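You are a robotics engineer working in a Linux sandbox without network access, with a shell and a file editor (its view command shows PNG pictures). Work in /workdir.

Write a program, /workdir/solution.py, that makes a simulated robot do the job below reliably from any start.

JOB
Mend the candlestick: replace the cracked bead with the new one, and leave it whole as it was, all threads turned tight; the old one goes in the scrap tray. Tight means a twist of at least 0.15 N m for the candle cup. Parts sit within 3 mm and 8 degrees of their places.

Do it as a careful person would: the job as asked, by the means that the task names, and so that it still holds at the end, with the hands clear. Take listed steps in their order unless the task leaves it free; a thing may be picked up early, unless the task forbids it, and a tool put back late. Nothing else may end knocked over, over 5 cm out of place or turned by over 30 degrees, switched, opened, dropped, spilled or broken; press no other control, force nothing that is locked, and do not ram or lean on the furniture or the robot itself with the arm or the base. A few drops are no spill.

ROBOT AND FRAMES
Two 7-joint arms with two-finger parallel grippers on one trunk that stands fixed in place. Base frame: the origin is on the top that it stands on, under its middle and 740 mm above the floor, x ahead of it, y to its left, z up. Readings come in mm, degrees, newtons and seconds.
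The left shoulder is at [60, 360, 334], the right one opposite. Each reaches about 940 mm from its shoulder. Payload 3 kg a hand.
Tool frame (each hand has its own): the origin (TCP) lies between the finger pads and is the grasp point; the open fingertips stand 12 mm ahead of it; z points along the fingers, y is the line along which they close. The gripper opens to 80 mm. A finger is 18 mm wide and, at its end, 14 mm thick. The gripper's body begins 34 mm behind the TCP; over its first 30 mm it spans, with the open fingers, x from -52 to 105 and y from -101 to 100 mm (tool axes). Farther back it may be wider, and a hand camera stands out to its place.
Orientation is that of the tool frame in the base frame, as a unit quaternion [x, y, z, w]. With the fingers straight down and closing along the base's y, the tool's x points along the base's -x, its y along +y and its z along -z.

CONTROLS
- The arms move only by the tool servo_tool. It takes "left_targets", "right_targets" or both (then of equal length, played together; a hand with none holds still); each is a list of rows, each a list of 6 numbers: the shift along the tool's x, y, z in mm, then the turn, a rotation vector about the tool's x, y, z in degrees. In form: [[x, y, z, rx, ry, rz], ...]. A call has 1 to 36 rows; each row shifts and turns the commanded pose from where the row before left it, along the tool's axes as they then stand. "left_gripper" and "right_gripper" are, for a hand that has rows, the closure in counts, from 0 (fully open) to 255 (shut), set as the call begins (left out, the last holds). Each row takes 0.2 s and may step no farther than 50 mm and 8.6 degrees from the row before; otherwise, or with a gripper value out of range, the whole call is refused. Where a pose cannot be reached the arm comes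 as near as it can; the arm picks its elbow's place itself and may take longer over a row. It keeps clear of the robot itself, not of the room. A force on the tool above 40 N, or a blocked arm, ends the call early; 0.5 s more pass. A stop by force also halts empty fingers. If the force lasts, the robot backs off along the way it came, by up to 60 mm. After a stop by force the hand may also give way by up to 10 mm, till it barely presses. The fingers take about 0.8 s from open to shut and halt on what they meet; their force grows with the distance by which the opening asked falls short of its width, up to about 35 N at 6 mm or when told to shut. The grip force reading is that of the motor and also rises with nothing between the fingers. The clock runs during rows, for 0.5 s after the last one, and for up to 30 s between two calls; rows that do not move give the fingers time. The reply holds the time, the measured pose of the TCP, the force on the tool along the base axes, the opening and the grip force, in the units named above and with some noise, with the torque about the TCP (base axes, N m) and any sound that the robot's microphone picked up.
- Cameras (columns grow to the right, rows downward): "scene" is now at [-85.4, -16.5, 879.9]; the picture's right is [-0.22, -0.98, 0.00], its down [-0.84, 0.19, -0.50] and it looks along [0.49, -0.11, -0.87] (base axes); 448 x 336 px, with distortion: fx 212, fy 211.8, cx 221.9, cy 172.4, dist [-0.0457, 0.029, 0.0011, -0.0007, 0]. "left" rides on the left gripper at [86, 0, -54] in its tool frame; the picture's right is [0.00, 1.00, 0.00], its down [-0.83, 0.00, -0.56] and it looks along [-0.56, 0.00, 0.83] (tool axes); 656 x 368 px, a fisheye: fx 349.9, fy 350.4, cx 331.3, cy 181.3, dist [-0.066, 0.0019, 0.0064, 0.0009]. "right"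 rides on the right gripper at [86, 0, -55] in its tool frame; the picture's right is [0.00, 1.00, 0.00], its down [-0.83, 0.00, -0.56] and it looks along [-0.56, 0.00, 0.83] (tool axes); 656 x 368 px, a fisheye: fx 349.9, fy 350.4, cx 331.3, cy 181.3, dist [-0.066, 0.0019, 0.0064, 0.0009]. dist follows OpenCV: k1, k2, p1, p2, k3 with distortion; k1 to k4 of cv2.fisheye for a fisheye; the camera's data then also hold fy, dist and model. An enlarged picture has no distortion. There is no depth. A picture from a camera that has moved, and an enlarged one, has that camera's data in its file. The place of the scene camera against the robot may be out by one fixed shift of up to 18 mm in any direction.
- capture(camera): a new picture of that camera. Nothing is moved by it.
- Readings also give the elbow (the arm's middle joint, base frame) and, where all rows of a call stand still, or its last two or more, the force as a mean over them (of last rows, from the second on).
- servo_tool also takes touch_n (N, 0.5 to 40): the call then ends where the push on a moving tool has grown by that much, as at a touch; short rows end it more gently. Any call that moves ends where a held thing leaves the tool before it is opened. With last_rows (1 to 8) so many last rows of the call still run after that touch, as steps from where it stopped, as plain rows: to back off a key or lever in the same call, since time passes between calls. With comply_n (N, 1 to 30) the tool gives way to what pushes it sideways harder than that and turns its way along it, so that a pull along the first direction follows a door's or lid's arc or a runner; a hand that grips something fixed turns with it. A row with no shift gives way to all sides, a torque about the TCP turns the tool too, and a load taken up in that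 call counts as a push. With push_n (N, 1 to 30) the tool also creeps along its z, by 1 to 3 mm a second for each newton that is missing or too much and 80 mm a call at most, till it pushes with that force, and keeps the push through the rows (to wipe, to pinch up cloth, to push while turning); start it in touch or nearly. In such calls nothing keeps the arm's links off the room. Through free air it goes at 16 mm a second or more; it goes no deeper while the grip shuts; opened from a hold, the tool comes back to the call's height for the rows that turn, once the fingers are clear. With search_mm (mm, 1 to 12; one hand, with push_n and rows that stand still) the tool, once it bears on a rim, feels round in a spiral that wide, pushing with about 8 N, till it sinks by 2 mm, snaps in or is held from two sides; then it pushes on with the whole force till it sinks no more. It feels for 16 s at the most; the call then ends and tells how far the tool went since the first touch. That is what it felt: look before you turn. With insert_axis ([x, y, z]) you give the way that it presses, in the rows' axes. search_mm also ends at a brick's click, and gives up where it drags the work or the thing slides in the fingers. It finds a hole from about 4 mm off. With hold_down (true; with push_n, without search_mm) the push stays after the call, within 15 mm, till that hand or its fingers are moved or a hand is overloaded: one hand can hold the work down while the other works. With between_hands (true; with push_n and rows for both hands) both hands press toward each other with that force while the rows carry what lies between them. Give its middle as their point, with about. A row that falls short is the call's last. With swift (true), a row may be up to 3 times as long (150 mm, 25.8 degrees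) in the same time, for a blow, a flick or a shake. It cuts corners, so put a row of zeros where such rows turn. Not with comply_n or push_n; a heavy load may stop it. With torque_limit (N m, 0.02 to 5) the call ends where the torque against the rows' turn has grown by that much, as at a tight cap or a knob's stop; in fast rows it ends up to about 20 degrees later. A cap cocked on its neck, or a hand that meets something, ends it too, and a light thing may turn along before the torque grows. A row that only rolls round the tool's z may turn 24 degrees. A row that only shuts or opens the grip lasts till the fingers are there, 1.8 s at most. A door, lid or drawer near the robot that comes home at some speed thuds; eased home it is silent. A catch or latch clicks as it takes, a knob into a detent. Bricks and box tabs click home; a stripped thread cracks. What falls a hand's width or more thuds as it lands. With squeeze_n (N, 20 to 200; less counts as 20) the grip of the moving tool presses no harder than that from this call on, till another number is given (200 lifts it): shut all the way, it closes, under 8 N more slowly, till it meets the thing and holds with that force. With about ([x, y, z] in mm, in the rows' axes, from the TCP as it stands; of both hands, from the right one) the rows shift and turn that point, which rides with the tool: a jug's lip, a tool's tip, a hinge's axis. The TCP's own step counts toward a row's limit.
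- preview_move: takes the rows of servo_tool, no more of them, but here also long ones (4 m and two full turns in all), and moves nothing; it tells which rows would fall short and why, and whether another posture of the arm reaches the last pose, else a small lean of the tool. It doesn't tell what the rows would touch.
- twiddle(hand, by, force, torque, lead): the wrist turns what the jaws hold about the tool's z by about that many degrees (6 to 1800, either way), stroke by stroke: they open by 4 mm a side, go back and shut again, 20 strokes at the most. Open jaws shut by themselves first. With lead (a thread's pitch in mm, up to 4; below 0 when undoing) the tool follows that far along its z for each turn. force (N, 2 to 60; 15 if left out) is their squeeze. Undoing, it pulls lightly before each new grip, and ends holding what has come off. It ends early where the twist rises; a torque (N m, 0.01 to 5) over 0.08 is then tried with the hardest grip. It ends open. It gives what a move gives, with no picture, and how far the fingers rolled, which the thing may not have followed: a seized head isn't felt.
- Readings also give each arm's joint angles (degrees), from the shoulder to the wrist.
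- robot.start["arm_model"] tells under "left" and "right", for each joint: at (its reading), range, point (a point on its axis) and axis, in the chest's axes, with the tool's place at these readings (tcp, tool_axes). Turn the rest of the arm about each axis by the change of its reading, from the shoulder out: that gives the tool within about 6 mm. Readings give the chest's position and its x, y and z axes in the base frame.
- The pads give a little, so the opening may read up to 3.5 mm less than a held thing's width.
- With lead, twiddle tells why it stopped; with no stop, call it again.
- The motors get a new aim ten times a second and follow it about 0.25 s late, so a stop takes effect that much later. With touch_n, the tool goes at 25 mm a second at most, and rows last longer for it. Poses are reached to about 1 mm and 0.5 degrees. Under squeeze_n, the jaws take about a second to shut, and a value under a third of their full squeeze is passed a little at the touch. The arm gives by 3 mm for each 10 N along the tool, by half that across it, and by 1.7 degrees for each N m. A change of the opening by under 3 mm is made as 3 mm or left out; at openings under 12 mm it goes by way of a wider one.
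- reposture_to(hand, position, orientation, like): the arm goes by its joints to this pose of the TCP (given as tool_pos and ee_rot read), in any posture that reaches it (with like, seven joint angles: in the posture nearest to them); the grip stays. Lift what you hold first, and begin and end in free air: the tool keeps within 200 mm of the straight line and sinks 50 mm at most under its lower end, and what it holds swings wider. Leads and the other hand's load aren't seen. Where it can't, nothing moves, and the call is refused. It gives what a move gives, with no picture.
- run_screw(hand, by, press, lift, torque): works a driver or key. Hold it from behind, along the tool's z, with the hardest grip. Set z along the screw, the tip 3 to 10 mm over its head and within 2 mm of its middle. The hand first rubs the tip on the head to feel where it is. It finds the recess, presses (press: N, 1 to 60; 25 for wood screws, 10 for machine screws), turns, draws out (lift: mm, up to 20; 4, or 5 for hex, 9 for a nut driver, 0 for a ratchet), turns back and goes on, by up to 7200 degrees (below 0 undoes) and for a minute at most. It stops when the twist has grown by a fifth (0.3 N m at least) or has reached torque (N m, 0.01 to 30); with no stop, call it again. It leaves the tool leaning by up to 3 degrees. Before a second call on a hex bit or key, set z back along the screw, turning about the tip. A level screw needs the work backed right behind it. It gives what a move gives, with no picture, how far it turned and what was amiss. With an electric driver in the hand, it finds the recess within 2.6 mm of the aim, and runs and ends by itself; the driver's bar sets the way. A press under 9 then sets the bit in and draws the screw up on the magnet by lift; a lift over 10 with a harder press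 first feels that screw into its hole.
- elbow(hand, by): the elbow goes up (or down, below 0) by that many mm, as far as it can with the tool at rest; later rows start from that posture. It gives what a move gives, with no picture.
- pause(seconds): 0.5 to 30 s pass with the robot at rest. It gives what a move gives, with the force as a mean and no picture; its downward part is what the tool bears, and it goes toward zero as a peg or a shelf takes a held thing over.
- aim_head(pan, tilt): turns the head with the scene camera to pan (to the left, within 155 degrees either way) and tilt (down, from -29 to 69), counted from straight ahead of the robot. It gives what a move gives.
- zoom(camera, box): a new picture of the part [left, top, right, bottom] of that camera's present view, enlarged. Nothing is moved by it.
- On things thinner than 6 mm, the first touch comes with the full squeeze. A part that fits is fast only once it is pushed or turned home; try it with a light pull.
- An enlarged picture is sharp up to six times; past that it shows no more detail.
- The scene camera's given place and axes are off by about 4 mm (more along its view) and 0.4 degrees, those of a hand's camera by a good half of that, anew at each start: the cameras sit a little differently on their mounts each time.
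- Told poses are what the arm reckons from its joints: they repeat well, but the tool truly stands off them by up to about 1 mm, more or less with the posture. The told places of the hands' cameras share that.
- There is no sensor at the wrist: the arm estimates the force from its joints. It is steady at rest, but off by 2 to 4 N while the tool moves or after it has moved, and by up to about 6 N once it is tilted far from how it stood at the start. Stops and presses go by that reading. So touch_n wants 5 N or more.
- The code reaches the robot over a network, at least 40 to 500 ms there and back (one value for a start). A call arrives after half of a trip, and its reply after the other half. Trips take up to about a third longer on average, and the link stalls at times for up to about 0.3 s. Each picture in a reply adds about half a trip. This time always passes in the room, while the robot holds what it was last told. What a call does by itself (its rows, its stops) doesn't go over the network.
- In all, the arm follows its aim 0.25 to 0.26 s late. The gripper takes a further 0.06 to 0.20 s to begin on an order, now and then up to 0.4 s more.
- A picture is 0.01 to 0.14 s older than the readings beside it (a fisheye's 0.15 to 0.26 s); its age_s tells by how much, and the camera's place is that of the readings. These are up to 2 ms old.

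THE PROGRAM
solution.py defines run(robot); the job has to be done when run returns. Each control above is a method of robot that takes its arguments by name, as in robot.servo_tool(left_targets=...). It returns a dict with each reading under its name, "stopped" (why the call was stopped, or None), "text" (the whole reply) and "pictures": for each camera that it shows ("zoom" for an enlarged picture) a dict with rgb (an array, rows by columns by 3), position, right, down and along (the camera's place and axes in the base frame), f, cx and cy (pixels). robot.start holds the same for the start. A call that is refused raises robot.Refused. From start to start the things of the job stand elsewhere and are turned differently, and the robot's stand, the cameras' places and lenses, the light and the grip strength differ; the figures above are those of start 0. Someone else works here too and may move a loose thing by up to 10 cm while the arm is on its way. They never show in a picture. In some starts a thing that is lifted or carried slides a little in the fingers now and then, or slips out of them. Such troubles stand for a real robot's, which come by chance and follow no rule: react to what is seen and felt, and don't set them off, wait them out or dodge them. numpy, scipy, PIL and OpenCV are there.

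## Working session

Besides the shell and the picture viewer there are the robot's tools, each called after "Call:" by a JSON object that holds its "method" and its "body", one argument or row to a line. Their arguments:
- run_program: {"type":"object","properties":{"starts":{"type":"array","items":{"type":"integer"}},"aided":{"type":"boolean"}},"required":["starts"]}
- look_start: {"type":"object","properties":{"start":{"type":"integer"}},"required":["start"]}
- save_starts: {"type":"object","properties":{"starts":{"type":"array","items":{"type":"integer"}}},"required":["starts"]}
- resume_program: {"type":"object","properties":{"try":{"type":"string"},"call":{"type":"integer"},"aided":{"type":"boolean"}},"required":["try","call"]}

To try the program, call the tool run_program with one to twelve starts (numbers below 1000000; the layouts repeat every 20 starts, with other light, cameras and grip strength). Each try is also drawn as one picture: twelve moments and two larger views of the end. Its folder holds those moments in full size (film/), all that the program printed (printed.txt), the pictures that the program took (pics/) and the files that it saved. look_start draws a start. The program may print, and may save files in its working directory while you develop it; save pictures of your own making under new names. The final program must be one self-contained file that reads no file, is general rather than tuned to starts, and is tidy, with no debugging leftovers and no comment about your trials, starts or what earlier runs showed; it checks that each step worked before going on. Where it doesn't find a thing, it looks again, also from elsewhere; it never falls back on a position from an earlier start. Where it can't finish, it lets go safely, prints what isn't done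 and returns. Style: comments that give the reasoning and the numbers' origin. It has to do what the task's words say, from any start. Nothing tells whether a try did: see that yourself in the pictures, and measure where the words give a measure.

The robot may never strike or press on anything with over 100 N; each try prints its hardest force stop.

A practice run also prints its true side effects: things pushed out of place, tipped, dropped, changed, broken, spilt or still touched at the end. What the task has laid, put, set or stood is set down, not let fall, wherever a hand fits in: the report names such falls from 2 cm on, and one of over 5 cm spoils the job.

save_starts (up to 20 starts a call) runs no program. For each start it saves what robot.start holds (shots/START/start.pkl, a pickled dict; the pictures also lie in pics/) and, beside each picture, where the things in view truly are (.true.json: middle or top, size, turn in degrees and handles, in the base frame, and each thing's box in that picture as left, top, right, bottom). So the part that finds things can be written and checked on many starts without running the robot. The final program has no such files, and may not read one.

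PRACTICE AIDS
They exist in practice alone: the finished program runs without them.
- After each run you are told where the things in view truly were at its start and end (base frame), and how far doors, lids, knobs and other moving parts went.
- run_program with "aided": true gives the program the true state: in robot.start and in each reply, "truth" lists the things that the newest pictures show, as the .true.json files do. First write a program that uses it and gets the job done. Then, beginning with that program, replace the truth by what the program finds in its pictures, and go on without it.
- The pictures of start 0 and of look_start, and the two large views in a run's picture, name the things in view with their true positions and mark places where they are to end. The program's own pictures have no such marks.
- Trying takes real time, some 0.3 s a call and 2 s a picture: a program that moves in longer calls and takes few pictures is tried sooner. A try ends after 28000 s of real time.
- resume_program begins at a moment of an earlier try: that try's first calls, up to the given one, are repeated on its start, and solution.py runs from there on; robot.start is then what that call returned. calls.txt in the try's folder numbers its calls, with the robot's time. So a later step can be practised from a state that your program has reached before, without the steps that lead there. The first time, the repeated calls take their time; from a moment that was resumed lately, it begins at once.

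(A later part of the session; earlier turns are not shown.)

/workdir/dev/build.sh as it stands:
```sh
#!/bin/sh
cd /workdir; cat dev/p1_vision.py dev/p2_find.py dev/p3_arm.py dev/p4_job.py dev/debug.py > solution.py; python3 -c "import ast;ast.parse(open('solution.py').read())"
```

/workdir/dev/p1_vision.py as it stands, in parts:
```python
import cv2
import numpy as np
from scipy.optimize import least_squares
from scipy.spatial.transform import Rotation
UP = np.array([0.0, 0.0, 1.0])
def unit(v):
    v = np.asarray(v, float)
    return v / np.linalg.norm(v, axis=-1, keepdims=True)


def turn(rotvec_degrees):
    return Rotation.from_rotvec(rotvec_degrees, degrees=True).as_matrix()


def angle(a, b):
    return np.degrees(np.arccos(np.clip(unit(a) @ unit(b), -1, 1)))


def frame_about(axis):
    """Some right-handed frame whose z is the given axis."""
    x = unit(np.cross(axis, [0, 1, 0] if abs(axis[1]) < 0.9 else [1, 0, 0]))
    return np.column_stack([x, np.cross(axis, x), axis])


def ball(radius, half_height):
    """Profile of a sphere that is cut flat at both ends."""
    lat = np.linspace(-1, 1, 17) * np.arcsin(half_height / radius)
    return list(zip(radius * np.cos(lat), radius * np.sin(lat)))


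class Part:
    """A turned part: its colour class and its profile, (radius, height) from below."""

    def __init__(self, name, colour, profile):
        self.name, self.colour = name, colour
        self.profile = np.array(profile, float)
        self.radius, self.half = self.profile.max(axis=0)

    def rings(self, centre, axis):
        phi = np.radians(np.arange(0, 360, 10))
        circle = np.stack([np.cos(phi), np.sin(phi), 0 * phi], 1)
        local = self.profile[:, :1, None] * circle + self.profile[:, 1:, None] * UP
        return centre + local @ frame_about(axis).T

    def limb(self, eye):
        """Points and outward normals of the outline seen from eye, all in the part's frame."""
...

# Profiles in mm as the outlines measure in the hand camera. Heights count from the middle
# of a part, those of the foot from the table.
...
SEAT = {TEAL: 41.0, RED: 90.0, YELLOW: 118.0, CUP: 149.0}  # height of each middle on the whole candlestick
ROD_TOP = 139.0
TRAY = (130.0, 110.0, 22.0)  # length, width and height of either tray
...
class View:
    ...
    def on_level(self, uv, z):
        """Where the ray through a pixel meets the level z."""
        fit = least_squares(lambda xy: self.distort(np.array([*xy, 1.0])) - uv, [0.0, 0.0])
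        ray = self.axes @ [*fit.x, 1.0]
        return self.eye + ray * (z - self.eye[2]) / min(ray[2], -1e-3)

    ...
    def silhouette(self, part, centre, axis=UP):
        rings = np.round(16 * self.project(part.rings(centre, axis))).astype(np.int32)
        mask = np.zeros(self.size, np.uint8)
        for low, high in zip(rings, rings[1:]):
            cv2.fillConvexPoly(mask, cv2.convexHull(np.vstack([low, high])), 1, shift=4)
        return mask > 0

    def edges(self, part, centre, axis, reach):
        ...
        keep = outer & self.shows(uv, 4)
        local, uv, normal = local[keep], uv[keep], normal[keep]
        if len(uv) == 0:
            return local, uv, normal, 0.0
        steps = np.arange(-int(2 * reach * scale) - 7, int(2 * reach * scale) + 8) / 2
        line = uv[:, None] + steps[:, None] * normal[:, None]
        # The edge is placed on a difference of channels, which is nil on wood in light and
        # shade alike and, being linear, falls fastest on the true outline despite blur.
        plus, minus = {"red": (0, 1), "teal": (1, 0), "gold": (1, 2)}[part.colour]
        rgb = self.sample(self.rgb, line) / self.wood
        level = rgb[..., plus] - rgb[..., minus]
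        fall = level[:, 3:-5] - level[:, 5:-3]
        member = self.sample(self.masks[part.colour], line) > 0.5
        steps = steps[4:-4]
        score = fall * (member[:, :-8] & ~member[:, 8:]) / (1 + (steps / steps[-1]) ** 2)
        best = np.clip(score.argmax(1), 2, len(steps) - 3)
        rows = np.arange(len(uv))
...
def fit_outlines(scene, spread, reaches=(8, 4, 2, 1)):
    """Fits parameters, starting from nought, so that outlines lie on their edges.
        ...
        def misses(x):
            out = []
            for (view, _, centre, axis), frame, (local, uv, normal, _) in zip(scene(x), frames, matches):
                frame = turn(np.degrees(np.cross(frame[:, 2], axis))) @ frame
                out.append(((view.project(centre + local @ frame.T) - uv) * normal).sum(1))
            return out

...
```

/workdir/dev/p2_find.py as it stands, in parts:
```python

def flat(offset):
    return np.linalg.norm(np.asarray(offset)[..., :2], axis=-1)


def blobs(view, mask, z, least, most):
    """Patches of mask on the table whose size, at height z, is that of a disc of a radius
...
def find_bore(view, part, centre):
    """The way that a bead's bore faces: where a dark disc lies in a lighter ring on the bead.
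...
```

View /tmp/s.png

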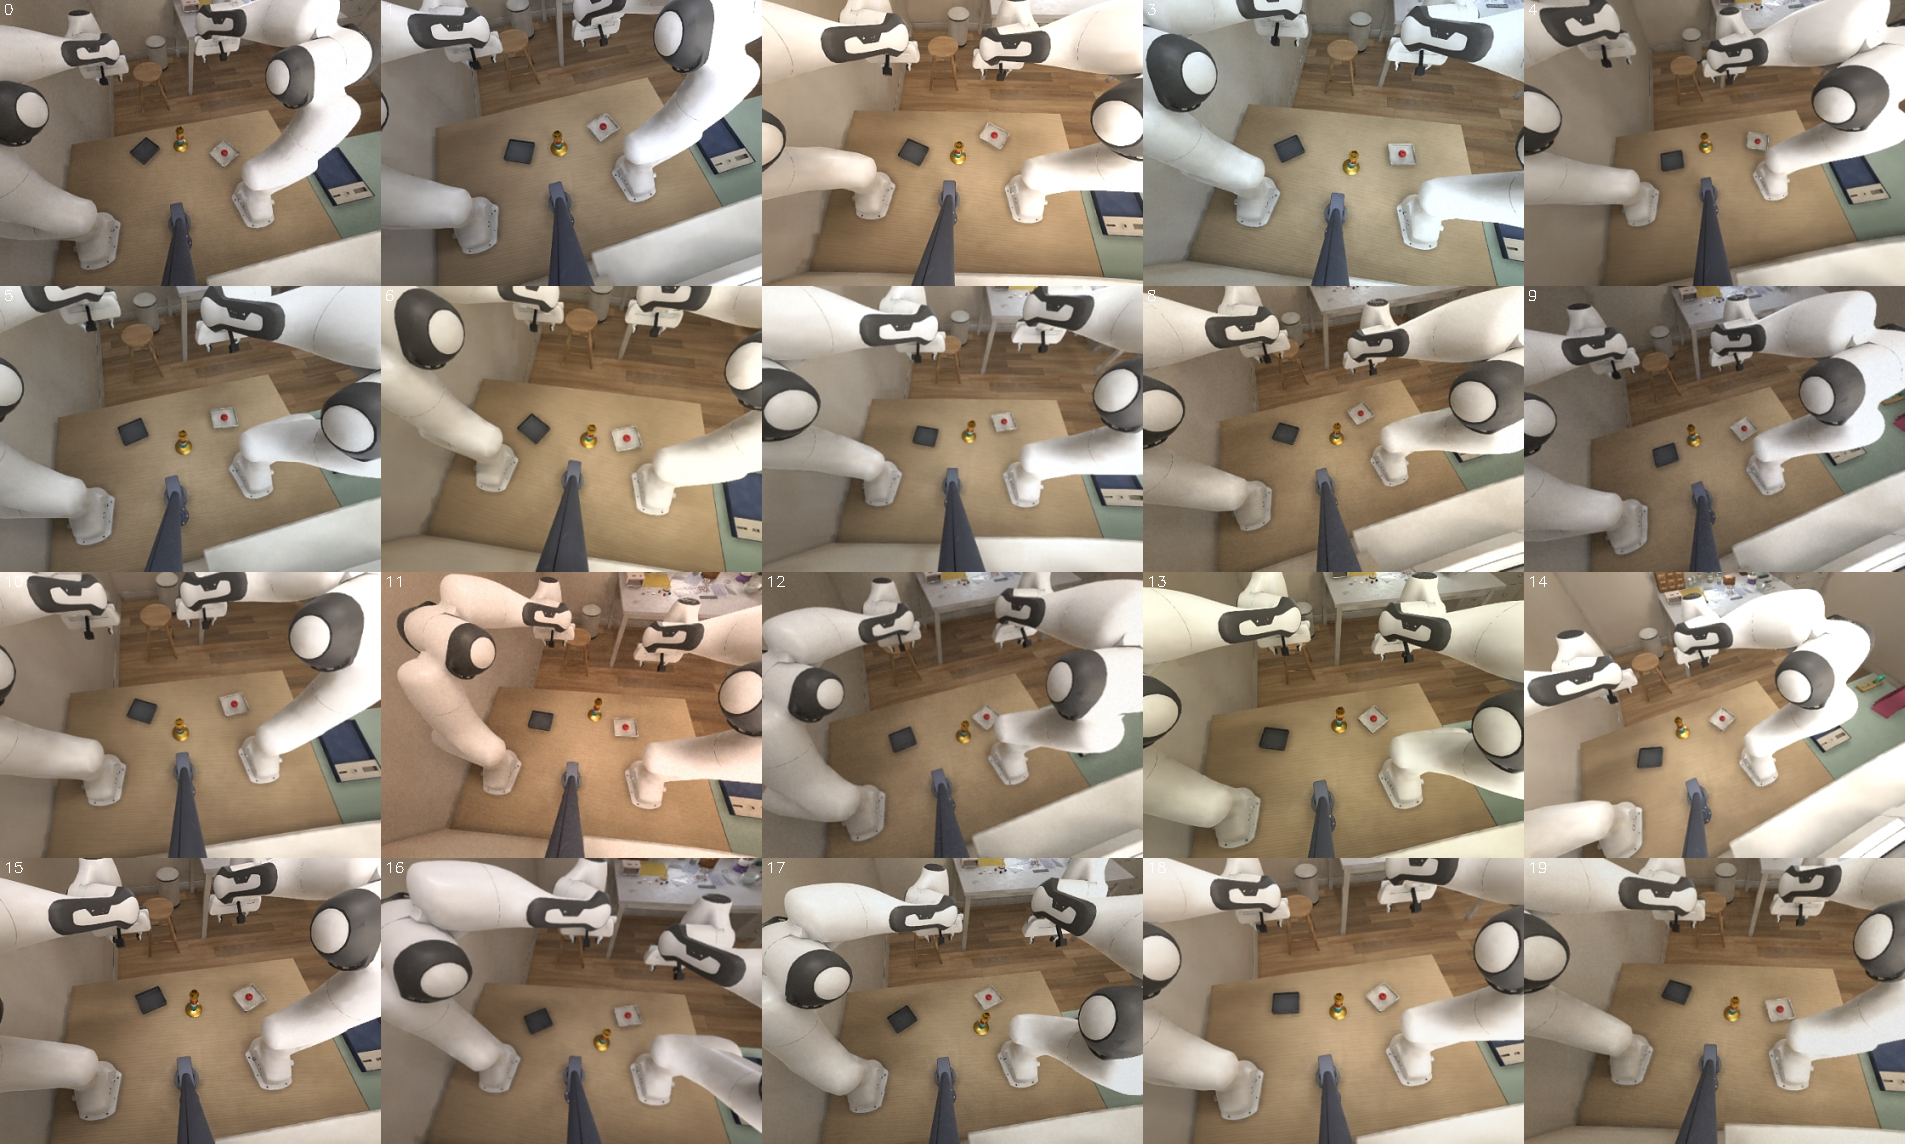

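```bash
cd /workdir && cp -r dev dev_v1 && python3 - <<'EOF'
s=open('dev/p1_vision.py').read()
s=s.replace('''import cv2
import numpy as np
''','''"""Mends the candlestick with the left arm.

The cup is unscrewed, cup and yellow bead are set aside, the cracked bead is set into the
scrap tray, and the new bead, the yellow bead and the cup go back on the rod. Each step is
chosen from where the parts were last seen, so a part that slips or is moved is simply
looked for and fetched again. Units are mm, degrees, N and N m, in the robot's base frame.
"""
from collections import namedtuple

import cv2
import numpy as np
''')
s=s.replace('''def frame_about(axis):''','''def flat(offset):
    return np.linalg.norm(np.asarray(offset)[..., :2], axis=-1)


def frame_about(axis):''')
s=s.replace('''    """A turned part: its colour class and its profile, (radius, height) from below."""

    def __init__(self, name, colour, profile):
        self.name, self.colour = name, colour
        self.profile = np.array(profile, float)
        self.radius, self.half = self.profile.max(axis=0)
''','''    """A turned part: its colour class, its profile as (radius, height) from below, the height
    of its middle on the whole candlestick, and how far beyond the TCP that lies in the grip."""

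    def __init__(self, name, colour, profile, seat=0.0, ahead=0.0):
        self.name, self.colour, self.seat, self.ahead = name, colour, seat, ahead
        self.profile = np.array(profile, float)
        self.radius, self.half = self.profile.max(axis=0)

    def lift(self, axis):
        """How high the middle is over what the part rests on."""
        return np.max(self.profile @ [flat(axis), -axis[2]])
''')
a=s.index('# Profiles in mm as'); b=s.index('ROD_TOP = 139.0')
s=s[:a]+'''# Profiles as the outlines measure in the hand camera. Heights count from the middle of a
# part, those of the foot from the table. The fingertips stand 12 mm beyond the TCP: so gripped,
# they end 2 mm over the cup's flange and 1 mm over the table beside the yellow bead.
FOOT = Part("foot", "gold", [(42, 0), (42, 3.8), (14, 12), (11, 24)])
CRACKED = Part("cracked bead", "red", ball(18.4, 16), 90.0, 6.0)
NEW = Part("new bead", "red", ball(18.4, 16), 90.0, 6.0)
YELLOW = Part("yellow bead", "gold", [(7.5, -12), (16.9, -0.9), (16.9, 0.9), (7.5, 12)], 118.0, 1.0)
CUP = Part("cup", "gold", [(11.6, -19), (11.6, -7), (20.9, -4), (20.9, -2), (13.2, -2), (13.2, 19)], 149.0, 12.0)
TEAL_HEIGHT = 41.0  # the lowest bead, the only thing of its colour, marks the candlestick from afar
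'''+s[b:]
s=s.replace('''plus, minus = {"red": (0, 1), "teal": (1, 0), "gold": (1, 2)}[part.colour]''','''plus, minus = (0, 1) if part.colour == "red" else (1, 2)''')
open('dev/p1_vision.py','w').write(s)

s=open('dev/p2_find.py').read()
s=s.replace('''def flat(offset):
    return np.linalg.norm(np.asarray(offset)[..., :2], axis=-1)


''','')
s+='''

def loose_parts(view, hidden):
    """The parts that lie about in a view, outside the hidden pixels, as (part, place, patch)."""
    found = []
    for colour in ("red", "gold"):
        mask = cv2.morphologyEx((view.masks[colour] & ~hidden).astype(np.uint8), cv2.MORPH_CLOSE, np.ones((3, 3)))
        for place, patch in blobs(view, mask, 17, 9, 27):
            whole = np.zeros(view.size, np.uint8)
            cv2.drawContours(whole, cv2.findContours(patch.astype(np.uint8), cv2.RETR_EXTERNAL,
                                                     cv2.CHAIN_APPROX_SIMPLE)[0], -1, 1, cv2.FILLED)
            if colour == "gold":  # brass measures 0.15 to 0.28 warmer than the table, the yellow paint under 0.1
                part = CUP if np.median(view.warm[patch]) > 0.12 else YELLOW
            else:  # the cracks show bare wood on about a tenth of the bead
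                cv2.fillConvexPoly(whole, cv2.convexHull(cv2.findNonZero(whole)), 1)
                inner = cv2.erode(whole, np.ones((5, 5))) > 0
                bare = (view.warm < 0.35) & (view.golden > -0.02) & inner
                part = CRACKED if bare.sum() > 0.025 * inner.sum() else NEW
            found.append((part, place, whole > 0))
    return found


def measure(views, part, middle, axis, spread, lean=0.0, reaches=(10, 5, 2, 1)):
    """Refines a part's middle and axis. The columns of spread say which way and how far (mm) the
    middle may be off, lean (radians) the axis. Returns both and the share matched in the last view."""
    frame = frame_about(axis)

    def pose(x):
        return middle + spread @ x[:3], unit(frame @ [*(lean * x[3:]), 1])

    x, shares = fit_outlines(lambda x: [(view, part, *pose(x)) for view in views], np.ones(5), reaches)
    return *pose(x), shares[-1]


def rest_pose(part, sights, floor):
    """How a part lies on a level floor, from (view, patch) pairs: its middle, its axis and the
    share of its outline that bears this out."""
    def middle_of(view, mask, z):
        return view.on_level(np.argwhere(mask).mean(0)[::-1], z)

    def laid(view, patch, axis):
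        """The middle that lays the outline over the patch, and how well the two then overlap."""
        z = floor + part.lift(axis)
        middle = middle_of(view, patch, z)
        middle = 2 * middle - middle_of(view, view.silhouette(part, middle, axis) | (patch & False), z)
        shape = view.silhouette(part, middle, axis)
        return middle, (shape & patch).sum() / (shape | patch).sum()

    if part is CUP:  # it rests on its collar, on its flange and either end, or on its mouth
        axes = [UP, -UP] + [turn(way * UP) @ turn([0, tilt, 0]) @ UP for tilt in (58, 110) for way in range(0, 360, 15)]
        axis = max(axes, key=lambda axis: sum(laid(*sight, axis)[1] for sight in sights))
    else:  # a bead's outline says little of its axis, its bore does
        axis = max((find_bore(view, part, middle_of(view, patch, floor + part.half + 1)) for view, patch in sights),
                   key=lambda bore: bore[1])[0]
        if angle(axis, UP) < 18:  # a bead that leans by under 29 degrees rocks back onto its end
            axis = UP
    lean = 0.15 if part.colour == "gold" and axis[2] < 0.99 else 0.0
    return measure([view for view, _ in sights], part, laid(*sights[-1], axis)[0], axis, np.diag([10, 10, 0.3]), lean, (5, 2, 1))
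'''.replace(" | (patch & False)","")
open('dev/p2_find.py','w').write(s)
EOF
cat > dev/p3_arm.py <<'EOF'


STILL = [0.0] * 6
PALM = 34.0  # the gripper's body begins this far behind the TCP
GIVE = 0.3  # the arm gives by this many mm for each newton along the tool


class Setback(Exception):
    """A step went wrong, but may be tried again."""


class Unfinished(Exception):
    """The job cannot be finished."""


def facing(yaw, tilt=0.0):
    """Fingers down and closing level; a tilt below nought lifts the camera's side."""
    return turn(yaw * UP) @ turn([0, -tilt, 0]) @ np.diag([-1.0, 1.0, -1.0])


def yaw_of(rotation):
    return np.degrees(np.arctan2(-rotation[0, 1], rotation[1, 1]))


def rotvec(rotation):
    return Rotation.from_matrix(rotation).as_rotvec(degrees=True)


def at_height(point, z):
    return np.append(point[:2], z)


def hand_points(opening):
    """Points on the fingers, body, camera and wrist in the tool frame, for clearance checks."""
    def box(xs, ys, zs):
        return np.array([[x, y, z] for x in xs for y in ys for z in zs], float)

    tips, roots = opening / 2 + np.array([0, 7, 14]), opening / 2 + np.array([14, 28])
    return np.vstack([box((-9, 0, 9), [*tips, *-tips], (12, -8)), box((-10, 10), [*roots, *-roots], (-22,)),
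                      box((-32, 0, 32), np.linspace(-101, 101, 13), (-PALM, -65, -100)),
                      box((-52,), (-22, 0, 22), (-54, -95)), box((60, 85, 105), (-16, 16), (-38, -70)),
                      box((-50, 0, 50), (-50, 0, 50), (-110, -160))])


def roll_rows(degrees, pace=23.5):
    """Rows about the tool's own axis; above nought is clockwise from above."""
    count = int(abs(degrees) / pace) + 1
    return [[0, 0, 0, 0, 0, degrees / count]] * count


def press_row(newtons):
    """A row that leans on what the tool touches, through the arm's give."""
    return [0, 0, GIVE * newtons, 0, 0, 0]


class Arm:
    """One arm: its readings and its moves."""

    def __init__(self, robot, side):
        self.robot, self.side = robot, side
        self.reading = dict(robot.start)
        self.shoulder = np.add(robot.start["chest position"], robot.start["arm_model"][side]["point"][0])

    def call(self, name, **given):
        reply = getattr(self.robot, name)(**given)
        self.reading.update(reply)
        return reply

    def read(self, name):
        return np.array(self.reading[f"{self.side}_{name}"], float)

    @property
    def position(self):
        return self.read("tool_pos")

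    @property
    def rotation(self):
        return Rotation.from_quat(self.read("ee_rot")).as_matrix()

    @property
    def width(self):
        return float(self.read("gripper_width"))

    def bearing(self, point):
        return np.degrees(np.arctan2(point[1] - self.shoulder[1], point[0] - self.shoulder[0]))

    def heading(self, point=None, rotation=None):
        """The tool's yaw against the line from the shoulder, now or at a pose. It is about the
        last joint's angle, so it is wrapped opposite the middle of that joint's range."""
        if point is None:
            point, rotation = self.position, self.rotation
        return (yaw_of(rotation) - self.bearing(point) + 225) % 360 - 225

    def play(self, rows, opening=None, **options):
        """Runs rows, 36 to a call. Returns why they were cut short, or None."""
        if opening is not None:
            options[f"{self.side}_gripper"] = int(np.clip(round(255 * (1 - opening / 80)), 0, 255))
        rows = np.asarray(rows, float).tolist()
        for first in range(0, len(rows), 36):
            reply = self.call("servo_tool", **{f"{self.side}_targets": rows[first:first + 36]}, **options)
            if reply["stopped"]:
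                return reply["stopped"]
        return None

    def rows_through(self, stops, pace, swing=8):
        """Rows along straight lines. Yaw and lean change apart, so that what is held stays
        upright and the last joint never has to pass its stop."""
        point, rotation, rows = self.position, self.rotation, []
        for goal, aim in stops:
            yaws = [self.bearing(p) + self.heading(p, r) for p, r in ((point, rotation), (goal, aim))]
            lean = turn(-yaws[0] * UP) @ rotation
            change = rotvec(lean.T @ turn(-yaws[1] * UP) @ aim)
            degrees = np.hypot(yaws[1] - yaws[0], np.linalg.norm(change))
            count = int(max(np.linalg.norm(goal - point) / pace, degrees / swing)) + 1
            step = (goal - point) / count
            for share in np.arange(1, count + 1) / count:
                then = turn((yaws[0] + share * (yaws[1] - yaws[0])) * UP) @ lean @ turn(share * change)
                rows.append([*(step @ rotation), *rotvec(rotation.T @ then)])
                rotation = then
            point = goal
        return rows

    def can_reach(self, stops):
        rows = np.array(self.rows_through(stops, 90, 24)).tolist()
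        return "fall short" not in self.robot.preview_move(**{f"{self.side}_targets": rows})["text"]

    def move(self, *stops, pace=40, **options):
        """Moves through (point, rotation) stops at pace mm a row. The still row at the end
        lets the arm, which follows 0.25 s late, come to rest before it is read."""
        return self.play(self.rows_through(stops, pace) + [STILL], **options)

    def settle(self, point, rotation):
        """Takes out the millimetre or so by which a move misses."""
        for _ in range(3):
            if np.linalg.norm(point - self.position) < 0.45 and np.linalg.norm(rotvec(self.rotation.T @ rotation)) < 0.3:
                break
            self.move((point, rotation), pace=10)

    def roll_to(self, heading, **options):
        return self.play(roll_rows(self.heading() - heading) + [STILL], **options)

    def grip(self, opening):
        return self.play([STILL], opening=opening)
EOF
sed -n '/^def rest_pose/,$p' dev/p2_find.py | head -20; grep -n "mean force\|mean torque" -r runs/011_start0/calls.txt | head -3; head -12 runs/011_start0/calls.txt
```

```text
def rest_pose(part, sights, floor):
    """How a part lies on a level floor, from (view, patch) pairs: its middle, its axis and the
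    share of its outline that bears this out."""
    def middle_of(view, mask, z):
        return view.on_level(np.argwhere(mask).mean(0)[::-1], z)

    def laid(view, patch, axis):
        """The middle that lays the outline over the patch, and how well the two then overlap."""
        z = floor + part.lift(axis)
        middle = middle_of(view, patch, z)
        middle = 2 * middle - middle_of(view, view.silhouette(part, middle, axis), z)
        shape = view.silhouette(part, middle, axis)
        return middle, (shape & patch).sum() / (shape | patch).sum()

    if part is CUP:  # it rests on its collar, on its flange and either end, or on its mouth
        axes = [UP, -UP] + [turn(way * UP) @ turn([0, tilt, 0]) @ UP for tilt in (58, 110) for way in range(0, 360, 15)]
        axis = max(axes, key=lambda axis: sum(laid(*sight, axis)[1] for sight in sights))
    else:  # a bead's outline says little of its axis, its bore does
        axis = max((find_bore(view, part, middle_of(view, patch, floor + part.half + 1)) for view, patch in sights),
                   key=lambda bore: bore[1])[0]
1 0.2 s capture
2 0.6 s zoom
3 4.9 s servo_tool
4 7.8 s servo_tool
5 8.1 s capture
6 9.5 s servo_tool
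7 9.7 s capture
8 11.1 s servo_tool
9 11.4 s capture
10 13.7 s servo_tool
11 14.1 s capture
12 16.6 s servo_tool
```

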